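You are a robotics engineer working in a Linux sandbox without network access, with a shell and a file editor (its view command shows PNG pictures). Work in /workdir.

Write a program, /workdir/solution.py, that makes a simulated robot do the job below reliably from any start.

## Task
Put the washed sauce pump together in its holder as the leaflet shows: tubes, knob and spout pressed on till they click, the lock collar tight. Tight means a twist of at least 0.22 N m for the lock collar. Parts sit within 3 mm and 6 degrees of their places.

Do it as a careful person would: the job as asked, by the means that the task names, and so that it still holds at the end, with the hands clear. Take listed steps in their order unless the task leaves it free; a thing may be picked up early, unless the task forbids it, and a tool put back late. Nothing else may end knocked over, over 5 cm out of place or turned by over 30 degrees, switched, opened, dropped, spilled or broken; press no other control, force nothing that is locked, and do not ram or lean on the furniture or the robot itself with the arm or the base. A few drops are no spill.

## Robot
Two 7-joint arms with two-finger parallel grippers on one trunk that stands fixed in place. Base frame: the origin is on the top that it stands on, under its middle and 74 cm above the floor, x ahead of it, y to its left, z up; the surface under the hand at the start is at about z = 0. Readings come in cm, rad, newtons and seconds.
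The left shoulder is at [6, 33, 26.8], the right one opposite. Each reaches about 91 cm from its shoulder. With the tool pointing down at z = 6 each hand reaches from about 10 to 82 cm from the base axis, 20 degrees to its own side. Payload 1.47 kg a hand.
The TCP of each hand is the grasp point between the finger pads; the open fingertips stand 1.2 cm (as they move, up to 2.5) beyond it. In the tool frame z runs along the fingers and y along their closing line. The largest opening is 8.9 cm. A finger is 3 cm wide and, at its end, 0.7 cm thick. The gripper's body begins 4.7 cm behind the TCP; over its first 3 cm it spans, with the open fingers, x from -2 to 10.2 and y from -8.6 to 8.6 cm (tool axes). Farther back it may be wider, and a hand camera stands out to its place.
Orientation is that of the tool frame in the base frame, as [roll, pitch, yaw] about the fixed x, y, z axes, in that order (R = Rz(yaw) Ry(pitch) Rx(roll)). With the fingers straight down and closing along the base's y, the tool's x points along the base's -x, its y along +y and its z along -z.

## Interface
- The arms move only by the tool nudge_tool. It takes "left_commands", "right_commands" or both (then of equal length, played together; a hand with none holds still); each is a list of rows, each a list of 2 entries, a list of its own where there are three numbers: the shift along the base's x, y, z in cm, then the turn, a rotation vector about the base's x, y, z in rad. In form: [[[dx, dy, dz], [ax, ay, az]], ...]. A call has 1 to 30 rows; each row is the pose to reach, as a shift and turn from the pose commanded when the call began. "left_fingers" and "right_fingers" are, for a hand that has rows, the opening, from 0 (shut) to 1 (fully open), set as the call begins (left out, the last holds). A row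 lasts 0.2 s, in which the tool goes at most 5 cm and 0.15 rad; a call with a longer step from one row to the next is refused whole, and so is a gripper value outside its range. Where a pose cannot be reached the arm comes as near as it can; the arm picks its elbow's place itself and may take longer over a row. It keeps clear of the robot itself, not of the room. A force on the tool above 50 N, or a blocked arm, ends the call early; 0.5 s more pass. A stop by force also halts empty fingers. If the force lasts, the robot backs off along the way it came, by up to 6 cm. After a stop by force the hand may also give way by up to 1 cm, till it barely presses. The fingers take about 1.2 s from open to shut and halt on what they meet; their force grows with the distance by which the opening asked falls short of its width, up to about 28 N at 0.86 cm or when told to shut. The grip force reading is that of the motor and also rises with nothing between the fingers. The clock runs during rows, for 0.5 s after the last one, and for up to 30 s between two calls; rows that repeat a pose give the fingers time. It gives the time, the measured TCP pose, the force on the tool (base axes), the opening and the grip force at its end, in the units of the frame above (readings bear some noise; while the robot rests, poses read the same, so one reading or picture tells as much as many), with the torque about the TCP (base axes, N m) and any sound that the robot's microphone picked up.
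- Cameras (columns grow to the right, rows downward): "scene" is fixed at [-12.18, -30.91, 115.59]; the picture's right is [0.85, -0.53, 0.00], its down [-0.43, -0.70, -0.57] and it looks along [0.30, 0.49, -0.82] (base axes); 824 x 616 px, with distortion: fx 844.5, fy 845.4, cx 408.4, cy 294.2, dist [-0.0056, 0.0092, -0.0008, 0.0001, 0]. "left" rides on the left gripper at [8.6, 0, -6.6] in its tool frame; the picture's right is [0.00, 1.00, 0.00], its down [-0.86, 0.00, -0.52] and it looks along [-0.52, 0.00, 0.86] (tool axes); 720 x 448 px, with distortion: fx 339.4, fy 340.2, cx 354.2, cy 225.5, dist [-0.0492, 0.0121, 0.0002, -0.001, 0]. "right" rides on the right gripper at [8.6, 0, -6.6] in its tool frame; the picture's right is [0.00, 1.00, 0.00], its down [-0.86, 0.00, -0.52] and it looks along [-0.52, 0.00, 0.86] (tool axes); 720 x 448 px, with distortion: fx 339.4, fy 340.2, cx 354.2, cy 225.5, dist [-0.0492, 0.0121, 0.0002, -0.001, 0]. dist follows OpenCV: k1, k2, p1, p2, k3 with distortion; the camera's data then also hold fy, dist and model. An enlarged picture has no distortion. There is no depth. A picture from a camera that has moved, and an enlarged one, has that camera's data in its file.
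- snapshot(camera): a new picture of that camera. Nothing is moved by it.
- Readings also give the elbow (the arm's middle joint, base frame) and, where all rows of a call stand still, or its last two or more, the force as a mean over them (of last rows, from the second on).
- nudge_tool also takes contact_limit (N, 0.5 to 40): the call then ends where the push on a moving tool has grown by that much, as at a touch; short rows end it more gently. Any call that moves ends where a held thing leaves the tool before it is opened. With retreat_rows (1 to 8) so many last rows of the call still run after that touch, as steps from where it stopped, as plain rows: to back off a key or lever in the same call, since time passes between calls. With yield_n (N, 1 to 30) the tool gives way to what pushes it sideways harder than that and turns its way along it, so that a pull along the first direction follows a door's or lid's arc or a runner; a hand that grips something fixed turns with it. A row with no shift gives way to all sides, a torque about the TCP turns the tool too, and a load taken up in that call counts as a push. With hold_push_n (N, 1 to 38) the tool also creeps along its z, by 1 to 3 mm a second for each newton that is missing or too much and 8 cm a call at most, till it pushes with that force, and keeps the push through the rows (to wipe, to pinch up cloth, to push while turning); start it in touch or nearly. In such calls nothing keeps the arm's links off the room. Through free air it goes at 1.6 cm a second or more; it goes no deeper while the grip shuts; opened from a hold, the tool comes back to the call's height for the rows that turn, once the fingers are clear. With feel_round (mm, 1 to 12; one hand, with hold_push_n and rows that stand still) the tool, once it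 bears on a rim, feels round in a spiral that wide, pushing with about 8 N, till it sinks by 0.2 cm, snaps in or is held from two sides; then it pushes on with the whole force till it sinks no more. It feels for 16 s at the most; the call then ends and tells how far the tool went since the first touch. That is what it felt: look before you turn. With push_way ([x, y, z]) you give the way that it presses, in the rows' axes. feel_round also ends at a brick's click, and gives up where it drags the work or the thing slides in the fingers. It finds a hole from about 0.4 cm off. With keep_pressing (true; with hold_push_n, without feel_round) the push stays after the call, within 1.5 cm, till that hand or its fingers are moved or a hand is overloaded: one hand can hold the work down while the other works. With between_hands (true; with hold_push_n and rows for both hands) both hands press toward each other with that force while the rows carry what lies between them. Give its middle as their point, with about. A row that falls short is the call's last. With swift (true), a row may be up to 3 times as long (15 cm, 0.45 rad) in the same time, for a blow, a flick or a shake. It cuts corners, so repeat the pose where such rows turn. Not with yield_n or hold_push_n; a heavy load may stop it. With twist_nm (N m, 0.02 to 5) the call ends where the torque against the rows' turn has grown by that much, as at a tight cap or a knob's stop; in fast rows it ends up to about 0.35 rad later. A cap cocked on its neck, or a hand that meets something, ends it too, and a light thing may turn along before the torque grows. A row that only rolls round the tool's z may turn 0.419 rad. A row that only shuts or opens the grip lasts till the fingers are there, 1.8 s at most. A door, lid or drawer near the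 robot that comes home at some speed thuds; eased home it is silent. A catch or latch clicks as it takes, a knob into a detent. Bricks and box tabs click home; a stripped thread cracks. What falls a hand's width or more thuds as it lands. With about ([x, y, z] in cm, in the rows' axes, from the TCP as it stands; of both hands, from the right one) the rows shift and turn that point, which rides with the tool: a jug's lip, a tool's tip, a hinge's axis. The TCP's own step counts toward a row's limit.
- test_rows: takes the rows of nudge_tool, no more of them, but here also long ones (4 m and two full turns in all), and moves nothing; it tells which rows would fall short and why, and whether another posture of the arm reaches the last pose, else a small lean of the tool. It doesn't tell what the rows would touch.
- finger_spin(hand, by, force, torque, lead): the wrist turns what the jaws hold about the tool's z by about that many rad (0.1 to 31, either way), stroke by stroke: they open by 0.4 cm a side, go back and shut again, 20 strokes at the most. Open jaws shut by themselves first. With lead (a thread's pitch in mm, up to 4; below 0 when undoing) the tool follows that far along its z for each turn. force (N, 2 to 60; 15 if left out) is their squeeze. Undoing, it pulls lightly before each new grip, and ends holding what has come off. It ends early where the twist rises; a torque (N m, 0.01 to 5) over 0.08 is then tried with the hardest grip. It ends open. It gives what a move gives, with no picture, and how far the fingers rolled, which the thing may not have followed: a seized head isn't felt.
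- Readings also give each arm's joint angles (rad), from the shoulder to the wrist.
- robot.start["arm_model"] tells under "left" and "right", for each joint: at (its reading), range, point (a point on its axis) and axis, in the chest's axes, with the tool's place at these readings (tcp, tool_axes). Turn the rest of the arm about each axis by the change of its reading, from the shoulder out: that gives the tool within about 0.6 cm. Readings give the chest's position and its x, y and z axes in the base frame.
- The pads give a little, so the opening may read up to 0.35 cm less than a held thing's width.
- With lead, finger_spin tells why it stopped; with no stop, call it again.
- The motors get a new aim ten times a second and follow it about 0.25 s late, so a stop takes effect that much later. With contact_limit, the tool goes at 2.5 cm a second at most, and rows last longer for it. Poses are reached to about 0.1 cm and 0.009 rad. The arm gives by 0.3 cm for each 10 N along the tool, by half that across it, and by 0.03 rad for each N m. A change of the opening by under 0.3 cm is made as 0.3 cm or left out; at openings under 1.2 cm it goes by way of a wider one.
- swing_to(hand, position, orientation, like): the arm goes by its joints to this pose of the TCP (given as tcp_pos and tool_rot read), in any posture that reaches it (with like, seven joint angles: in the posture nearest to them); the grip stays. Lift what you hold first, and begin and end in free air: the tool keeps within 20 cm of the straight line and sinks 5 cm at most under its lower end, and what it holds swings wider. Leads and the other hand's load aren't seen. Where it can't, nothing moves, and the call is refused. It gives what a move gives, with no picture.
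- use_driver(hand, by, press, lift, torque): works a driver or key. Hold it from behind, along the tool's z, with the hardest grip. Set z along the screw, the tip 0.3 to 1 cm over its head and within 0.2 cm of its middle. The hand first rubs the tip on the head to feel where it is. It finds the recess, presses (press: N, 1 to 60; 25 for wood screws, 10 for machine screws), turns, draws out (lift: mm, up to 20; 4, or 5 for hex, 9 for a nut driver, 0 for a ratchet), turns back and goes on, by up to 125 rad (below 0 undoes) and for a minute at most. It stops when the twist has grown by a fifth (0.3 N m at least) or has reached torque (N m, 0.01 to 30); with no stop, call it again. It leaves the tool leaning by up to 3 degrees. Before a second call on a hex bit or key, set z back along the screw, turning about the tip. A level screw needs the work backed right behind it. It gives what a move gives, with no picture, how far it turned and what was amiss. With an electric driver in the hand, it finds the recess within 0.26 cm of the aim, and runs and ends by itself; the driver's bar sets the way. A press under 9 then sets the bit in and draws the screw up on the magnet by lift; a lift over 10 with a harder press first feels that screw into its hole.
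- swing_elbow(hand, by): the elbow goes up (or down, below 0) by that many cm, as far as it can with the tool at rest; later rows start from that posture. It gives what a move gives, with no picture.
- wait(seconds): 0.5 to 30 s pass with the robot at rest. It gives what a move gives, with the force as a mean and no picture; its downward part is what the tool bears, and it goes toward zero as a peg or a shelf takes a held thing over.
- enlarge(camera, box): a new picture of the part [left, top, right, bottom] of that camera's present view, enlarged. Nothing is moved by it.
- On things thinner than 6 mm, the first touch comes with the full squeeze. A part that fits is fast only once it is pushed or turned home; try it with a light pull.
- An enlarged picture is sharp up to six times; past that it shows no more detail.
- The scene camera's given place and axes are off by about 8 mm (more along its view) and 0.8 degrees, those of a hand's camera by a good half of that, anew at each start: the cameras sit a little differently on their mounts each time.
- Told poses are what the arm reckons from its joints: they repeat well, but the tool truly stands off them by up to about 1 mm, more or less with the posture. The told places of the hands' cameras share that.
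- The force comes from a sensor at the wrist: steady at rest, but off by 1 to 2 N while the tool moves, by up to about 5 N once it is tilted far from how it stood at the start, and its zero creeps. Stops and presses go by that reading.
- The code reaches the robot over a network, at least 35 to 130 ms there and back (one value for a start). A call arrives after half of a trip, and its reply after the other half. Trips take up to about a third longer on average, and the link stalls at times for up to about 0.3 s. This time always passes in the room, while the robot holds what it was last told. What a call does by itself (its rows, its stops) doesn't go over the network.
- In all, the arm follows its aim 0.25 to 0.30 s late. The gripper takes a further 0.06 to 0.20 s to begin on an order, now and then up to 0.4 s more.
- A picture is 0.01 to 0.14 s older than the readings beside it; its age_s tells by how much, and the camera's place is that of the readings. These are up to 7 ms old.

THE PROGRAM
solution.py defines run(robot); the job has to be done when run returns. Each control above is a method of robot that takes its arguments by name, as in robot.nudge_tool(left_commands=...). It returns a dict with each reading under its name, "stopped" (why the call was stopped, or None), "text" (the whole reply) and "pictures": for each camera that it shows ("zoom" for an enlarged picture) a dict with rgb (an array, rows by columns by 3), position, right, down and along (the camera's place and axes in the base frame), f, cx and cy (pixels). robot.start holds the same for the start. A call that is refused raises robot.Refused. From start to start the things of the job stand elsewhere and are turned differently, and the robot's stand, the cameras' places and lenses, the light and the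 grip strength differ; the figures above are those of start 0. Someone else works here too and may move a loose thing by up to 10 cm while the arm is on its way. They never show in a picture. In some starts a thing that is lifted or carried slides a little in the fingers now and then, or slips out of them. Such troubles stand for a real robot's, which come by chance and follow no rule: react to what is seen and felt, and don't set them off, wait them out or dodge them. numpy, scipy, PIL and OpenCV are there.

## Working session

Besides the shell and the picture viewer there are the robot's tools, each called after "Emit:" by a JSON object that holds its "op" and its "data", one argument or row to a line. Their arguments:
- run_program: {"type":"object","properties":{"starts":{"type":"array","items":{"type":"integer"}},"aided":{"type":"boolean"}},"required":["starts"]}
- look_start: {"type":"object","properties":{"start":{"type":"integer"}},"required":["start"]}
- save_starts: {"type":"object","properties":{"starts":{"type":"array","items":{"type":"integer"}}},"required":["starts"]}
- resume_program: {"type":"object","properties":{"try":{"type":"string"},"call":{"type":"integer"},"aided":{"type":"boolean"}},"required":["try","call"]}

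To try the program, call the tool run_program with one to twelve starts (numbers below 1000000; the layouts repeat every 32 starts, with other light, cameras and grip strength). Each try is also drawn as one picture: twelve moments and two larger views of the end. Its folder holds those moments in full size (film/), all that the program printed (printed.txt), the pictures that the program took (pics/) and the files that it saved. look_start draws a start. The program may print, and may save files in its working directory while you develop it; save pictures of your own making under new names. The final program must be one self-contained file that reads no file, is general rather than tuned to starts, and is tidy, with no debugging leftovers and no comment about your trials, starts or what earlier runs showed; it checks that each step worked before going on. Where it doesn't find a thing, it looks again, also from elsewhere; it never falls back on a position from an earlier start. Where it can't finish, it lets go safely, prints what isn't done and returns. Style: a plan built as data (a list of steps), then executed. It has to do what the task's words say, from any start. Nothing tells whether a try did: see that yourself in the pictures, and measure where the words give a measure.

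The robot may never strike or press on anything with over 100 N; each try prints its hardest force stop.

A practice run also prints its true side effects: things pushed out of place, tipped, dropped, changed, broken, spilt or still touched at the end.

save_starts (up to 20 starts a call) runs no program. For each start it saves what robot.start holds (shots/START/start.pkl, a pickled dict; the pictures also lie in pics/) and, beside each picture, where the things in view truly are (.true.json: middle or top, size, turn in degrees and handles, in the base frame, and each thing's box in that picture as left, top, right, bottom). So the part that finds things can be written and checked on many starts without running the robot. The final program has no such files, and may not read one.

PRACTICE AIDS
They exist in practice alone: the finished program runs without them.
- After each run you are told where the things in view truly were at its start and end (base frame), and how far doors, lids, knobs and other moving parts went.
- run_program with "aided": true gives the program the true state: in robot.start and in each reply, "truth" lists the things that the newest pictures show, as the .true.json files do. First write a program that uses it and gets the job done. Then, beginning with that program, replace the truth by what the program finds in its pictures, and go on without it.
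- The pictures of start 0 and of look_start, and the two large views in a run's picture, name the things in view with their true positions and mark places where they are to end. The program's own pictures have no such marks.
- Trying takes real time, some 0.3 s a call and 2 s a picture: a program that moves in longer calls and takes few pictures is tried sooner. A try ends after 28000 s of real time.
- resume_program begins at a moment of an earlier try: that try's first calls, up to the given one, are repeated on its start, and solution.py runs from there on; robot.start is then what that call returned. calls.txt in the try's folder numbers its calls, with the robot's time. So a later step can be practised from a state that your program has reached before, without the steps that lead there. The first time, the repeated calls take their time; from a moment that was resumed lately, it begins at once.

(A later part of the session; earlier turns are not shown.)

Emit:
{"op": "run_program", "data": {
  "starts": [235,236,237,238,239,240,241,242,243,244,245,246],
  "aided": true
}}

```text
start 235: the program ran to its end; ended at 993 s after 622 calls; force stops 0; side effects: none; picture: runs/048_start235/film.png
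truly, at the start (base frame, cm): valve ball middle [21.5, 4.0, 0.7], turned 90.0 degrees; valve ball middle [40.2, 9.4, 0.7], turned -65.0 degrees; return spring middle [47.6, 33.3, 2.3], turned -134.0 degrees; plunger middle [23.6, -10.8, 5.0], turned -68.0 degrees; pump cover middle [28.0, 28.3, 1.2], turned 54.0 degrees; portion ring middle [38.3, -27.5, 0.6], turned 48.0 degrees; portion ring middle [40.3, -18.1, 0.6], turned 22.0 degrees; pump barrel middle [16.7, 25.1, 2.1], turned 160.0 degrees; outlet tube middle [44.5, 17.5, 6.8], turned -90.0 degrees; lock collar middle [21.6, -27.8, 0.9], turned -24.0 degrees; red knob middle [19.6, 9.1, 1.5], turned -177.0 degrees; swivel spout middle [50.9, -26.3, 1.6], turned -44.0 degrees; sauce pump leaflet middle [59.3, 1.1, 13.3], turned -88.0 degrees; valve foot middle [30.0, 1.5, 2.3], turned -90.0 degrees; grey wash jet middle [35.0, -41.5, 1.8], turned -90.0 degrees; brass rinse nozzle middle [30.0, -41.5, 1.8], turned -90.0 degrees
truly, at the end (base frame, cm): plunger middle [30.0, 3.5, 13.6], turned -69.0 degrees; pump cover middle [30.0, 1.5, 10.9], turned -91.0 degrees; portion ring middle [30.0, 3.5, 14.8], turned -42.0 degrees; portion ring middle [29.9, 3.5, 13.6], turned -164.0 degrees; pump barrel middle [30.0, 3.5, 7.6], turned 73.0 degrees; outlet tube middle [30.0, -1.5, 8.6], turned -121.0 degrees; lock collar middle [30.0, 3.6, 12.2], turned 176.0 degrees; red knob middle [30.0, 3.5, 18.9], turned -72.0 degrees; swivel spout middle [30.0, -4.2, 14.8], turned -90.0 degrees; valve foot middle [30.0, 1.5, 2.3], turned -90.0 degrees; sauce pump leaflet middle [59.3, 1.1, 13.3], turned -88.0 degrees; wide wash arm middle [23.5, -70.5, 1.2], turned -90.0 degrees
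screw on (collar): tight at a twist of 0.35 N m
slide on (ring 1): the ring left the fingers
the pump is put together

start 236: the program ran to its end; ended at 1215 s after 857 calls; force stops 0; side effects: none; picture: runs/048_start236/film.png
truly, at the start (base frame, cm): valve ball middle [18.7, 14.8, 0.7], turned 75.0 degrees; valve ball middle [20.7, 3.9, 0.7], turned -99.0 degrees; return spring middle [35.0, 20.4, 3.1], turned 32.0 degrees; plunger middle [15.7, 19.2, 1.0], turned -95.0 degrees; pump cover middle [13.2, 8.2, 0.4], turned -90.0 degrees; portion ring middle [41.3, -10.0, 0.6], turned -179.0 degrees; portion ring middle [37.6, -32.8, 0.6], turned 32.0 degrees; pump barrel middle [49.4, 29.4, 2.1], turned -51.0 degrees; outlet tube middle [44.5, 17.5, 6.8], turned -90.0 degrees; lock collar middle [5.0, -13.4, 0.9], turned 145.0 degrees; red knob middle [20.2, -10.1, 1.5], turned 33.0 degrees; swivel spout middle [30.7, -18.2, 1.6], turned -57.0 degrees; brass rinse nozzle middle [40.0, -41.5, 1.8], turned -90.0 degrees; grey wash jet middle [45.0, -41.5, 1.8], turned -90.0 degrees; grey wash jet middle [35.0, -41.5, 1.8], turned -90.0 degrees; valve foot middle [30.0, 1.5, 2.3], turned -90.0 degrees
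truly, at the end (base frame, cm): plunger middle [30.1, 3.4, 13.6], turned 86.0 degrees; pump cover middle [30.0, 1.5, 10.9], turned -91.0 degrees; portion ring middle [30.1, 3.5, 13.6], turned 4.0 degrees; portion ring middle [30.1, 3.5, 14.8], turned 40.0 degrees; pump barrel middle [30.1, 3.5, 7.6], turned -168.0 degrees; outlet tube middle [30.0, -1.5, 8.6], turned -14.0 degrees; lock collar middle [30.1, 3.5, 12.2], turned -115.0 degrees; red knob middle [30.1, 3.4, 18.9], turned 34.0 degrees; swivel spout middle [30.0, -4.3, 14.8], turned -90.0 degrees; valve foot middle [30.1, 1.5, 2.3], turned -90.0 degrees; sauce pump leaflet middle [60.1, 0.7, 13.3], turned -88.0 degrees; wide wash arm middle [23.5, -70.5, 1.2], turned -90.0 degrees
lay ready (plunger): the plunger could not be laid ready
lay ready (plunger): the left arm was stopped: out of reach
screw on (collar): tight at a twist of 0.44 N m
the pump is put together

start 237: the program ran to its end; ended at 1598 s after 1274 calls; force stops 0; side effects: sp barrel on the floor; picture: runs/048_start237/film.png
truly, at the start (base frame, cm): valve ball middle [3.4, 10.8, 0.7], turned 164.0 degrees; valve ball middle [42.8, -6.6, 0.7], turned 149.0 degrees; return spring middle [34.1, -6.5, 2.4], turned 85.0 degrees; plunger middle [31.1, 28.8, 5.8], turned 109.0 degrees; pump cover middle [53.5, 33.5, 0.4], turned -79.0 degrees; portion ring middle [24.2, 10.3, 0.6], turned -98.0 degrees; portion ring middle [46.9, 9.5, 0.6], turned 173.0 degrees; pump barrel middle [14.1, 12.6, 2.1], turned -145.0 degrees; outlet tube middle [44.5, 17.5, 6.8], turned -90.0 degrees; lock collar middle [18.4, -3.3, 0.9], turned -70.0 degrees; red knob middle [42.3, -13.0, 1.5], turned -143.0 degrees; swivel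 spout middle [42.0, -23.0, 1.6], turned -28.0 degrees; sauce pump leaflet middle [61.4, 1.5, 13.3], turned -90.0 degrees; valve foot middle [30.0, 1.5, 2.3], turned -90.0 degrees
truly, at the end (base frame, cm): valve ball middle [30.0, -1.6, 3.3], turned 14.0 degrees; valve ball middle [30.0, 3.4, 3.3], turned -31.0 degrees; return spring middle [26.2, -16.7, 2.3], turned -179.0 degrees; plunger middle [31.1, 28.8, 5.8], turned 109.0 degrees; pump cover middle [13.5, -15.7, 0.4], turned -67.0 degrees; portion ring middle [24.2, 10.3, 0.6], turned -98.0 degrees; portion ring middle [46.9, 9.5, 0.6], turned 173.0 degrees; pump barrel middle [-67.3, 56.2, -71.9], turned -151.0 degrees; outlet tube middle [44.5, 17.5, 6.8], turned -90.0 degrees; lock collar middle [18.4, -3.3, 0.9], turned -70.0 degrees; red knob middle [42.3, -13.0, 1.5], turned -143.0 degrees; swivel spout middle [42.0, -23.0, 1.6], turned -28.0 degrees; valve foot middle [30.0, 1.5, 2.3], turned -90.0 degrees; wide wash arm middle [23.5, -70.5, 1.2], turned -90.0 degrees; sauce pump leaflet middle [61.4, 1.5, 13.3], turned -90.0 degrees
lay ready (barrel): the barrel left the fingers
lay ready (barrel): no grasp was found for the barrel
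lay ready (barrel): the barrel is not where it was
lay ready (barrel): the barrel is not where it was
lay ready (barrel): no grasp was found for the barrel
lay ready (barrel): no grasp was found for the barrel
lay ready (barrel): no grasp was found for the barrel
lay ready (barrel): no grasp was found for the barrel
not done: lay ready (barrel), lay ready (plunger), lay ready (spring), lay ready (tube), lay ready (collar), lay ready (ring 1), lay ready (ring 2), lay ready (knob), lay ready (spout), press on (barrel), press on (tube), drop in (spring), slide on (plunger), bridge (cover), screw on (collar), slide on (ring 1), slide on (ring 2), press on (knob), press on (spout), swivel (spout)

start 238: the program ran to its end; ended at 1424 s after 942 calls; force stops 0; side effects: none; picture: runs/048_start238/film.png
truly, at the start (base frame, cm): valve ball middle [37.9, 25.6, 0.7], turned -47.0 degrees; valve ball middle [25.3, 62.7, 0.7], turned -3.0 degrees; return spring middle [28.6, 54.5, 3.1], turned 50.0 degrees; plunger middle [24.0, 36.6, 1.0], turned -24.0 degrees; pump cover middle [26.4, 12.3, 0.4], turned 103.0 degrees; portion ring middle [44.1, 39.0, 0.6], turned -148.0 degrees; portion ring middle [18.8, 17.2, 0.6], turned 46.0 degrees; pump barrel middle [33.3, 42.7, 2.6], turned -55.0 degrees; outlet tube middle [44.5, 47.5, 6.8], turned -90.0 degrees; lock collar middle [40.5, 18.1, 0.9], turned 2.0 degrees; red knob middle [16.3, 43.6, 1.5], turned 111.0 degrees; swivel spout middle [38.7, 7.7, 1.6], turned 15.0 degrees; brass rinse nozzle middle [40.0, -11.5, 1.8], turned -90.0 degrees; grey wash jet middle [35.0, -11.5, 1.8], turned -90.0 degrees; grey wash jet middle [45.0, -11.5, 1.8], turned -90.0 degrees; brass rinse nozzle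 middle [30.0, -11.5, 1.8], turned -90.0 degrees
truly, at the end (base frame, cm): plunger middle [30.2, 33.5, 13.6], turned -45.0 degrees; pump cover middle [30.1, 31.4, 10.9], turned -91.0 degrees; portion ring middle [30.1, 33.5, 14.8], turned -21.0 degrees; portion ring middle [30.1, 33.5, 13.6], turned 133.0 degrees; pump barrel middle [30.1, 33.5, 7.6], turned -78.0 degrees; outlet tube middle [30.1, 28.5, 8.6], turned 90.0 degrees; lock collar middle [30.1, 33.5, 12.2], turned 178.0 degrees; red knob middle [30.2, 33.5, 18.9], turned -35.0 degrees; swivel spout middle [30.1, 25.7, 14.8], turned -90.0 degrees; valve foot middle [30.1, 31.5, 2.3], turned -90.0 degrees; sauce pump leaflet middle [61.0, 32.7, 13.3], turned -91.0 degrees
clear foot (the foot): the barrel left the fingers
lay ready (plunger): the plunger left the fingers
lay ready (knob): the fingers did not shut on the knob
screw on (collar): tight at a twist of 0.35 N m
slide on (ring 2): the ring left the fingers
the pump is put together

start 239: the program ran to its end; ended at 342 s after 233 calls; force stops 0; side effects: none; picture: runs/048_start239/film.png
truly, at the start (base frame, cm): valve ball middle [38.4, 65.8, 0.7], turned 77.0 degrees; valve ball middle [13.2, 53.5, 0.7], turned 86.0 degrees; return spring middle [16.7, 28.3, 2.3], turned 108.0 degrees; plunger middle [25.4, 37.1, 1.0], turned 133.0 degrees; pump cover middle [47.2, 37.3, 1.3], turned -88.0 degrees; portion ring middle [36.4, 18.6, 0.6], turned 5.0 degrees; pump barrel middle [35.7, 32.8, 2.0], turned -173.0 degrees; outlet tube middle [44.5, 47.5, 6.8], turned -90.0 degrees; lock collar middle [23.5, 12.9, 0.9], turned 133.0 degrees; red knob middle [18.7, -3.1, 1.5], turned -113.0 degrees; swivel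 spout middle [41.4, 7.6, 1.6], turned 161.0 degrees; sauce pump leaflet middle [61.4, 31.5, 13.3], turned -90.0 degrees; valve foot middle [30.0, 31.5, 2.3], turned -90.0 degrees; brass rinse nozzle middle [40.0, -11.5, 1.8], turned -90.0 degrees; grey wash jet middle [35.0, -11.5, 1.8], turned -90.0 degrees; grey wash jet middle [45.0, -11.5, 1.8], turned -90.0 degrees
truly, at the end (base frame, cm): valve ball middle [30.0, 33.5, 3.3], turned -13.0 degrees; valve ball middle [30.0, 28.5, 3.3], turned -79.0 degrees; return spring middle [16.7, 28.3, 2.3], turned 108.0 degrees; plunger middle [25.4, 37.1, 1.0], turned 133.0 degrees; pump cover middle [47.5, 37.3, 1.2], turned -84.0 degrees; portion ring middle [11.4, 10.0, 0.6], turned 80.0 degrees; portion ring middle [36.4, 18.6, 0.6], turned 5.0 degrees; pump barrel middle [27.0, 4.0, 5.0], turned -65.0 degrees; outlet tube middle [44.1, 15.7, 6.0], turned -144.0 degrees; lock collar middle [23.5, 12.9, 0.9], turned 133.0 degrees; red knob middle [18.7, -3.1, 1.5], turned -113.0 degrees; swivel spout middle [41.4, 7.6, 1.6], turned 161.0 degrees; valve foot middle [30.0, 31.5, 2.3], turned -90.0 degrees; sauce pump leaflet middle [61.4, 31.5, 13.3], turned -90.0 degrees
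lay ready (cover): the cover left the fingers
lay ready (cover): no grasp was found for the cover
lay ready (cover): no grasp was found for the cover
lay ready (cover): no grasp was found for the cover
lay ready (cover): no grasp was found for the cover
lay ready (cover): no grasp was found for the cover
lay ready (cover): no grasp was found for the cover
lay ready (cover): no grasp was found for the cover
not done: lay ready (cover), lay ready (barrel), lay ready (plunger), lay ready (spring), lay ready (tube), lay ready (collar), lay ready (ring 1), lay ready (ring 2), lay ready (knob), lay ready (spout), press on (barrel), press on (tube), drop in (spring), slide on (plunger), bridge (cover), screw on (collar), slide on (ring 1), slide on (ring 2), press on (knob), press on (spout), swivel (spout)

start 240: the program ran to its end; ended at 902 s after 587 calls; force stops 0; side effects: none; picture: runs/048_start240/film.png
truly, at the start (base frame, cm): valve ball middle [44.0, 9.3, 0.7], turned -164.0 degrees; return spring middle [40.2, 35.9, 2.3], turned -22.0 degrees; plunger middle [19.9, -8.7, 5.0], turned -123.0 degrees; pump cover middle [28.8, 14.0, 1.2], turned -156.0 degrees; portion ring middle [13.1, -5.6, 0.6], turned 33.0 degrees; portion ring middle [35.2, -23.8, 0.6], turned 54.0 degrees; pump barrel middle [32.2, 33.3, 2.1], turned 13.0 degrees; outlet tube middle [44.5, 17.5, 6.8], turned -90.0 degrees; lock collar middle [39.6, -14.1, 0.9], turned -61.0 degrees; red knob middle [12.8, -11.1, 1.5], turned -172.0 degrees; swivel spout middle [40.4, 1.6, 1.6], turned 9.0 degrees; valve foot middle [30.0, 1.5, 2.3], turned -90.0 degrees; sauce pump leaflet middle [61.4, 1.5, 13.3], turned -90.0 degrees; brass rinse nozzle middle [40.0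, -41.5, 1.8], turned -90.0 degrees; grey wash jet middle [35.0, -41.5, 1.8], turned -90.0 degrees; grey wash jet middle [45.0, -41.5, 1.8], turned -90.0 degrees
truly, at the end (base frame, cm): plunger middle [30.1, 3.4, 13.6], turned 146.0 degrees; pump cover middle [30.0, 1.4, 10.9], turned -91.0 degrees; portion ring middle [30.0, 3.4, 13.6], turned -163.0 degrees; portion ring middle [30.0, 3.4, 14.8], turned -37.0 degrees; pump barrel middle [30.0, 3.4, 7.6], turned -33.0 degrees; outlet tube middle [30.0, -1.6, 8.6], turned -136.0 degrees; lock collar middle [30.1, 3.5, 12.2], turned 113.0 degrees; red knob middle [30.1, 3.4, 18.9], turned -171.0 degrees; swivel spout middle [29.9, -4.3, 14.8], turned -91.0 degrees; valve foot middle [30.0, 1.4, 2.3], turned -91.0 degrees; sauce pump leaflet middle [61.4, 1.5, 13.3], turned -90.0 degrees; wide wash arm middle [23.5, -70.5, 1.2], turned -90.0 degrees
screw on (collar): tight at a twist of 0.36 N m
the pump is put together

start 241: the program ran to its end; ended at 959 s after 627 calls; force stops 1, the hardest at 50 N; side effects: none; picture: runs/048_start241/film.png
truly, at the start (base frame, cm): valve ball middle [30.3, 35.0, 0.7], turned -115.0 degrees; valve ball middle [17.0, -3.0, 0.7], turned 155.0 degrees; return spring middle [40.5, 34.3, 2.3], turned 19.0 degrees; plunger middle [24.4, -1.4, 5.0], turned -105.0 degrees; pump cover middle [13.9, 6.2, 0.4], turned -44.0 degrees; portion ring middle [28.1, -10.3, 0.6], turned 180.0 degrees; portion ring middle [11.9, -12.4, 0.6], turned 156.0 degrees; pump barrel middle [31.8, 12.6, 2.4], turned 37.0 degrees; outlet tube middle [44.5, 17.5, 6.8], turned -90.0 degrees; lock collar middle [29.7, -23.9, 0.9], turned -160.0 degrees; red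 knob middle [39.6, 3.2, 1.5], turned 78.0 degrees; swivel spout middle [10.0, -4.0, 1.6], turned 174.0 degrees; valve foot middle [30.0, 1.5, 2.3], turned -90.0 degrees; sauce pump leaflet middle [59.7, 2.6, 13.3], turned -95.0 degrees; grey wash jet middle [35.0, -41.5, 1.8], turned -90.0 degrees; brass rinse nozzle middle [30.0, -41.5, 1.8], turned -90.0 degrees
truly, at the end (base frame, cm): plunger middle [30.1, 3.5, 13.6], turned 103.0 degrees; pump cover middle [30.0, 1.4, 10.9], turned -92.0 degrees; portion ring middle [30.1, 3.5, 14.8], turned 134.0 degrees; portion ring middle [30.1, 3.5, 13.6], turned -144.0 degrees; pump barrel middle [30.0, 3.5, 7.6], turned -135.0 degrees; outlet tube middle [30.0, -1.5, 8.6], turned -150.0 degrees; lock collar middle [30.0, 3.5, 12.2], turned 103.0 degrees; red knob middle [30.1, 3.5, 18.9], turned -77.0 degrees; swivel spout middle [30.0, -4.3, 14.8], turned -90.0 degrees; valve foot middle [30.0, 1.5, 2.3], turned -91.0 degrees; sauce pump leaflet middle [59.7, 2.6, 13.3], turned -95.0 degrees; wide wash arm middle [23.5, -70.5, 1.2], turned -90.0 degrees
screw on (collar): tight at a twist of 0.42 N m
the pump is put together

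start 242: the program ran to its end; ended at 922 s after 597 calls; force stops 0; side effects: none; picture: runs/048_start242/film.png
truly, at the start (base frame, cm): valve ball middle [36.0, 35.2, 0.7], turned -47.0 degrees; valve ball middle [24.5, 2.5, 0.7], turned 65.0 degrees; return spring middle [23.7, 27.3, 3.1], turned -66.0 degrees; plunger middle [15.0, 1.2, 5.0], turned -17.0 degrees; pump cover middle [37.6, 6.3, 1.1], turned 92.0 degrees; portion ring middle [24.6, -9.0, 0.6], turned -50.0 degrees; portion ring middle [40.4, -24.5, 0.6], turned 95.0 degrees; pump barrel middle [33.7, 26.9, 2.8], turned -52.0 degrees; outlet tube middle [44.5, 17.5, 6.8], turned -90.0 degrees; lock collar middle [15.6, 12.0, 0.9], turned 138.0 degrees; red knob middle [12.2, -6.3, 1.5], turned 86.0 degrees; swivel spout middle [41.7, -11.4, 1.6], turned -43.0 degrees; valve foot middle [30.0, 1.5, 2.3], turned -90.0 degrees; sauce pump leaflet middle [59.5, 2.6, 13.3], turned -92.0 degrees; brass rinse nozzle middle [40.0, -41.5, 1.8], turned -90.0 degrees; grey wash jet middle [35.0, -41.5, 1.8], turned -90.0 degrees
truly, at the end (base frame, cm): plunger middle [30.1, 3.4, 13.6], turned -17.0 degrees; pump cover middle [30.0, 1.4, 10.9], turned -92.0 degrees; portion ring middle [30.1, 3.5, 13.6], turned -140.0 degrees; portion ring middle [30.1, 3.5, 14.8], turned 6.0 degrees; pump barrel middle [30.1, 3.5, 7.6], turned -161.0 degrees; outlet tube middle [30.0, -1.5, 8.6], turned -16.0 degrees; lock collar middle [30.1, 3.5, 12.2], turned 86.0 degrees; red knob middle [30.1, 3.4, 18.9], turned -156.0 degrees; swivel spout middle [30.0, -4.3, 14.8], turned -90.0 degrees; valve foot middle [30.0, 1.5, 2.3], turned -91.0 degrees; sauce pump leaflet middle [59.5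, 2.6, 13.3], turned -92.0 degrees; wide wash arm middle [23.5, -70.5, 1.2], turned -90.0 degrees
screw on (collar): tight at a twist of 0.44 N m
the pump is put together

start 243: the program ran to its end; ended at 979 s after 624 calls; force stops 0; side effects: none; picture: runs/048_start243/film.png
truly, at the start (base frame, cm): valve ball middle [32.9, -8.9, 0.7], turned 159.0 degrees; valve ball middle [25.3, 19.6, 1.5], turned -27.0 degrees; return spring middle [19.1, 1.3, 2.3], turned 159.0 degrees; plunger middle [53.7, 28.0, 5.0], turned -95.0 degrees; pump cover middle [43.0, 1.1, 1.6], turned -96.0 degrees; portion ring middle [16.3, 13.5, 0.6], turned -93.0 degrees; portion ring middle [19.8, -15.8, 0.6], turned 142.0 degrees; pump barrel middle [31.4, 35.6, 2.1], turned 66.0 degrees; outlet tube middle [44.5, 17.5, 6.8], turned -90.0 degrees; lock collar middle [24.9, -22.2, 0.9], turned -95.0 degrees; red knob middle [18.7, -7.5, 1.5], turned -120.0 degrees; swivel spout middle [41.8, -19.1, 1.6], turned -77.0 degrees; sauce pump leaflet middle [60.3, 1.1, 13.3], turned -86.0 degrees; brass rinse nozzle middle [40.0, -41.5, 1.8], turned -90.0 degrees; grey wash jet middle [45.0, -41.5, 1.8], turned -90.0 degrees; grey wash jet middle [35.0, -41.5, 1.8], turned -90.0 degrees
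truly, at the end (base frame, cm): plunger middle [30.0, 3.5, 13.6], turned 25.0 degrees; pump cover middle [30.0, 1.5, 10.9], turned -91.0 degrees; portion ring middle [30.0, 3.5, 13.6], turned -20.0 degrees; portion ring middle [30.0, 3.6, 14.8], turned 142.0 degrees; pump barrel middle [30.0, 3.5, 7.6], turned 0.0 degrees; outlet tube middle [30.0, -1.5, 8.6], turned 120.0 degrees; lock collar middle [30.0, 3.5, 12.2], turned -103.0 degrees; red knob middle [30.0, 3.5, 18.9], turned -135.0 degrees; swivel spout middle [30.0, -4.3, 14.8], turned -90.0 degrees; valve foot middle [30.0, 1.5, 2.3], turned -91.0 degrees; sauce pump leaflet middle [60.3, 1.1, 13.3], turned -86.0 degrees; wide wash arm middle [23.5, -70.5, 1.2], turned -90.0 degrees
drop in (spring): the fingers did not shut on the spring
screw on (collar): tight at a twist of 0.35 N m
the pump is put together

start 244: the program ran to its end; ended at 1061 s after 715 calls; force stops 0; side effects: none; picture: runs/048_start244/film.png
truly, at the start (base frame, cm): valve ball middle [11.3, 3.7, 0.7], turned 71.0 degrees; valve ball middle [45.0, -7.9, 0.7], turned -19.0 degrees; return spring middle [38.8, 12.1, 2.3], turned -4.0 degrees; plunger middle [37.5, -7.1, 5.0], turned 115.0 degrees; pump cover middle [39.3, -15.0, 1.4], turned -174.0 degrees; portion ring middle [34.0, -14.7, 0.6], turned -1.0 degrees; portion ring middle [40.1, -17.9, 0.6], turned 143.0 degrees; pump barrel middle [38.6, 34.6, 2.1], turned 39.0 degrees; outlet tube middle [44.5, 17.5, 6.8], turned -90.0 degrees; lock collar middle [30.2, -32.5, 0.9], turned -97.0 degrees; red knob middle [37.2, -29.6, 1.5], turned 92.0 degrees; swivel spout middle [18.7, 3.6, 1.6], turned 64.0 degrees; wide wash arm middle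 [23.5, -70.5, 1.2], turned -90.0 degrees; valve foot middle [30.0, 1.5, 2.3], turned -90.0 degrees; sauce pump leaflet middle [61.8, 0.7, 13.3], turned -90.0 degrees; brass rinse nozzle middle [25.0, -46.5, 1.8], turned -90.0 degrees
truly, at the end (base frame, cm): plunger middle [30.1, 3.4, 13.6], turned -97.0 degrees; pump cover middle [30.0, 1.4, 10.9], turned -93.0 degrees; portion ring middle [30.1, 3.4, 14.8], turned 0.0 degrees; portion ring middle [30.0, 3.4, 13.6], turned -40.0 degrees; pump barrel middle [30.1, 3.5, 7.6], turned 163.0 degrees; outlet tube middle [30.0, -1.5, 8.6], turned 73.0 degrees; lock collar middle [30.1, 3.5, 12.2], turned 135.0 degrees; red knob middle [30.1, 3.4, 18.9], turned 3.0 degrees; swivel spout middle [30.0, -4.3, 14.8], turned -90.0 degrees; valve foot middle [30.0, 1.5, 2.3], turned -91.0 degrees; sauce pump leaflet middle [61.8, 0.7, 13.3], turned -90.0 degrees; wide wash arm middle [23.5, -70.5, 1.2], turned -90.0 degrees
lay ready (cover): the cover is not where it was
press on (tube): the tube left the fingers
screw on (collar): tight at a twist of 0.44 N m
the pump is put together

start 245: the program ran to its end; ended at 1141 s after 779 calls; force stops 0; side effects: none; picture: runs/048_start245/film.png
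truly, at the start (base frame, cm): valve ball middle [8.1, 9.6, 0.7], turned -80.0 degrees; valve ball middle [16.3, -0.3, 0.7], turned -137.0 degrees; return spring middle [25.8, 26.6, 3.1], turned 27.0 degrees; plunger middle [32.9, 26.3, 5.8], turned 72.0 degrees; pump cover middle [39.2, 11.8, 1.6], turned -107.0 degrees; portion ring middle [11.8, 4.6, 0.6], turned 82.0 degrees; portion ring middle [35.3, -9.5, 0.6], turned 121.0 degrees; pump barrel middle [41.3, 39.6, 2.1], turned 141.0 degrees; outlet tube middle [39.5, 22.5, 6.8], turned -90.0 degrees; lock collar middle [9.9, -11.3, 0.9], turned -108.0 degrees; red knob middle [41.2, -10.2, 1.5], turned 95.0 degrees; swivel spout middle [23.6, -14.0, 1.6], turned -152.0 degrees; sauce pump leaflet middle [56.4, 6.5, 13.3], turned -90.0 degrees; valve foot middle [25.0, 6.5, 2.3], turned -90.0 degrees; grey wash jet middle [40.0, -36.5, 1.8], turned -90.0 degrees; brass rinse nozzle middle [35.0, -36.5, 1.8], turned -90.0 degrees
truly, at the end (base frame, cm): plunger middle [25.1, 8.5, 13.6], turned -57.0 degrees; pump cover middle [25.0, 6.5, 10.9], turned -92.0 degrees; portion ring middle [25.1, 8.5, 13.6], turned -104.0 degrees; portion ring middle [25.1, 8.5, 14.8], turned -179.0 degrees; pump barrel middle [25.1, 8.5, 7.6], turned 167.0 degrees; outlet tube middle [25.0, 3.5, 8.6], turned -31.0 degrees; lock collar middle [25.1, 8.5, 12.2], turned -112.0 degrees; red knob middle [25.1, 8.5, 18.9], turned 140.0 degrees; swivel spout middle [25.0, 0.7, 14.8], turned -90.0 degrees; valve foot middle [25.0, 6.5, 2.3], turned -91.0 degrees; sauce pump leaflet middle [56.4, 6.5, 13.3], turned -90.0 degrees; wide wash arm middle [18.5, -65.5, 1.2], turned -90.0 degrees
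lay ready (cover): the cover left the fingers
slide on (plunger): the plunger left the fingers
slide on (plunger): the plunger left the fingers
screw on (collar): tight at a twist of 0.41 N m
the pump is put together

start 246: the program ran to its end; ended at 1073 s after 715 calls; force stops 0; side effects: none; picture: runs/048_start246/film.png
truly, at the start (base frame, cm): valve ball middle [32.0, 12.4, 0.7], turned 20.0 degrees; valve ball middle [29.0, 23.2, 1.5], turned -62.0 degrees; return spring middle [15.2, 21.3, 1.2], turned -95.0 degrees; plunger middle [38.1, -8.3, 5.0], turned -111.0 degrees; pump cover middle [23.0, -10.7, 0.4], turned 177.0 degrees; portion ring middle [33.3, 6.4, 0.6], turned 88.0 degrees; portion ring middle [41.9, 5.5, 0.6], turned 3.0 degrees; pump barrel middle [32.5, 38.1, 2.1], turned -32.0 degrees; outlet tube middle [39.5, 22.5, 6.8], turned -90.0 degrees; lock collar middle [5.1, 20.0, 0.9], turned -58.0 degrees; red knob middle [12.2, 7.2, 1.5], turned 146.0 degrees; swivel spout middle [9.3, -2.3, 1.6], turned 91.0 degrees; sauce pump leaflet middle [55.2, 6.9, 13.3], turned -92.0 degrees; valve foot middle [25.0, 6.5, 2.3], turned -90.0 degrees; grey wash jet middle [40.0, -36.5, 1.8], turned -90.0 degrees; brass rinse nozzle middle [35.0, -36.5, 1.8], turned -90.0 degrees
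truly, at the end (base frame, cm): plunger middle [25.1, 8.4, 13.6], turned 67.0 degrees; pump cover middle [25.0, 6.4, 10.9], turned -92.0 degrees; portion ring middle [25.0, 8.4, 13.6], turned -22.0 degrees; portion ring middle [25.1, 8.4, 14.8], turned 64.0 degrees; pump barrel middle [25.0, 8.5, 7.6], turned 7.0 degrees; outlet tube middle [25.0, 3.5, 8.6], turned -16.0 degrees; lock collar middle [25.1, 8.5, 12.2], turned 134.0 degrees; red knob middle [25.1, 8.4, 18.9], turned -17.0 degrees; swivel spout middle [25.0, 0.7, 14.8], turned -90.0 degrees; valve foot middle [25.0, 6.5, 2.3], turned -91.0 degrees; sauce pump leaflet middle [55.2, 6.9, 13.3], turned -92.0 degrees; wide wash arm middle [18.5, -65.5, 1.2], turned -90.0 degrees
screw on (collar): tight at a twist of 0.35 N m
the pump is put together
```

```bash
cd /workdir; ls; wc -l src/*.py; ls runs | tail -30; ls dev
```

```text
__pycache__
dev
pics
runs
shots
solution.py
src
start0
   131 src/a_geometry.py
   265 src/b_shapes.py
   424 src/c_arm.py
   384 src/d_vision.py
   246 src/e_scene.py
   521 src/f_handling.py
   449 src/g_building.py
    31 src/h_plan.py
  2451 total
044_start216
045_start217
045_start218
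045_start219
045_start221
045_start222
045_start223
046_start224
046_start225
046_start226
046_start227
046_start228
046_start230
046_start231
046_start232
046_start233
046_start234
047_start225
048_start235
048_start236
048_start237
048_start238
048_start239
048_start240
048_start241
048_start242
048_start243
048_start244
048_start245
048_start246
__pycache__
align.py
armfit.py
b1.py
ba0.pkl
ba0.py
base0.py
build.sh
caltest.py
carry.py
chk.py
collect.py
data.py
dims.py
drops.py
e1.py
e2.py
e3.py
e4.py
e5.py
edit.py
ends.py
fin.py
final_046.py
findall.sh
findtest.py
found
harness.py
lib.py
m0.png
m1.png
m2.png
meas.py
meas2.py
mech.py
montage.py
mountchk.py
mountchk2.py
places.py
placetest.py
plantest.py
proto.py
rec.py
res1.py
resume.py
rim.py
scores.py
slides.py
slidtest.py
slips.py
spoutyaw.py
src_020
src_030
src_031_pre
src_039
src_044
src_046
sttest.py
sum.py
surv.py
synth.py
t1.py
td1.py
tilts.py
topdown.py
truthscene.py
tw.py
v1.py
v2.py
vis.py
why.py
x.sh
x1.py
x2.py
x3.py
x4.py
x5.py
x6.py
x7.py
x8.py
```

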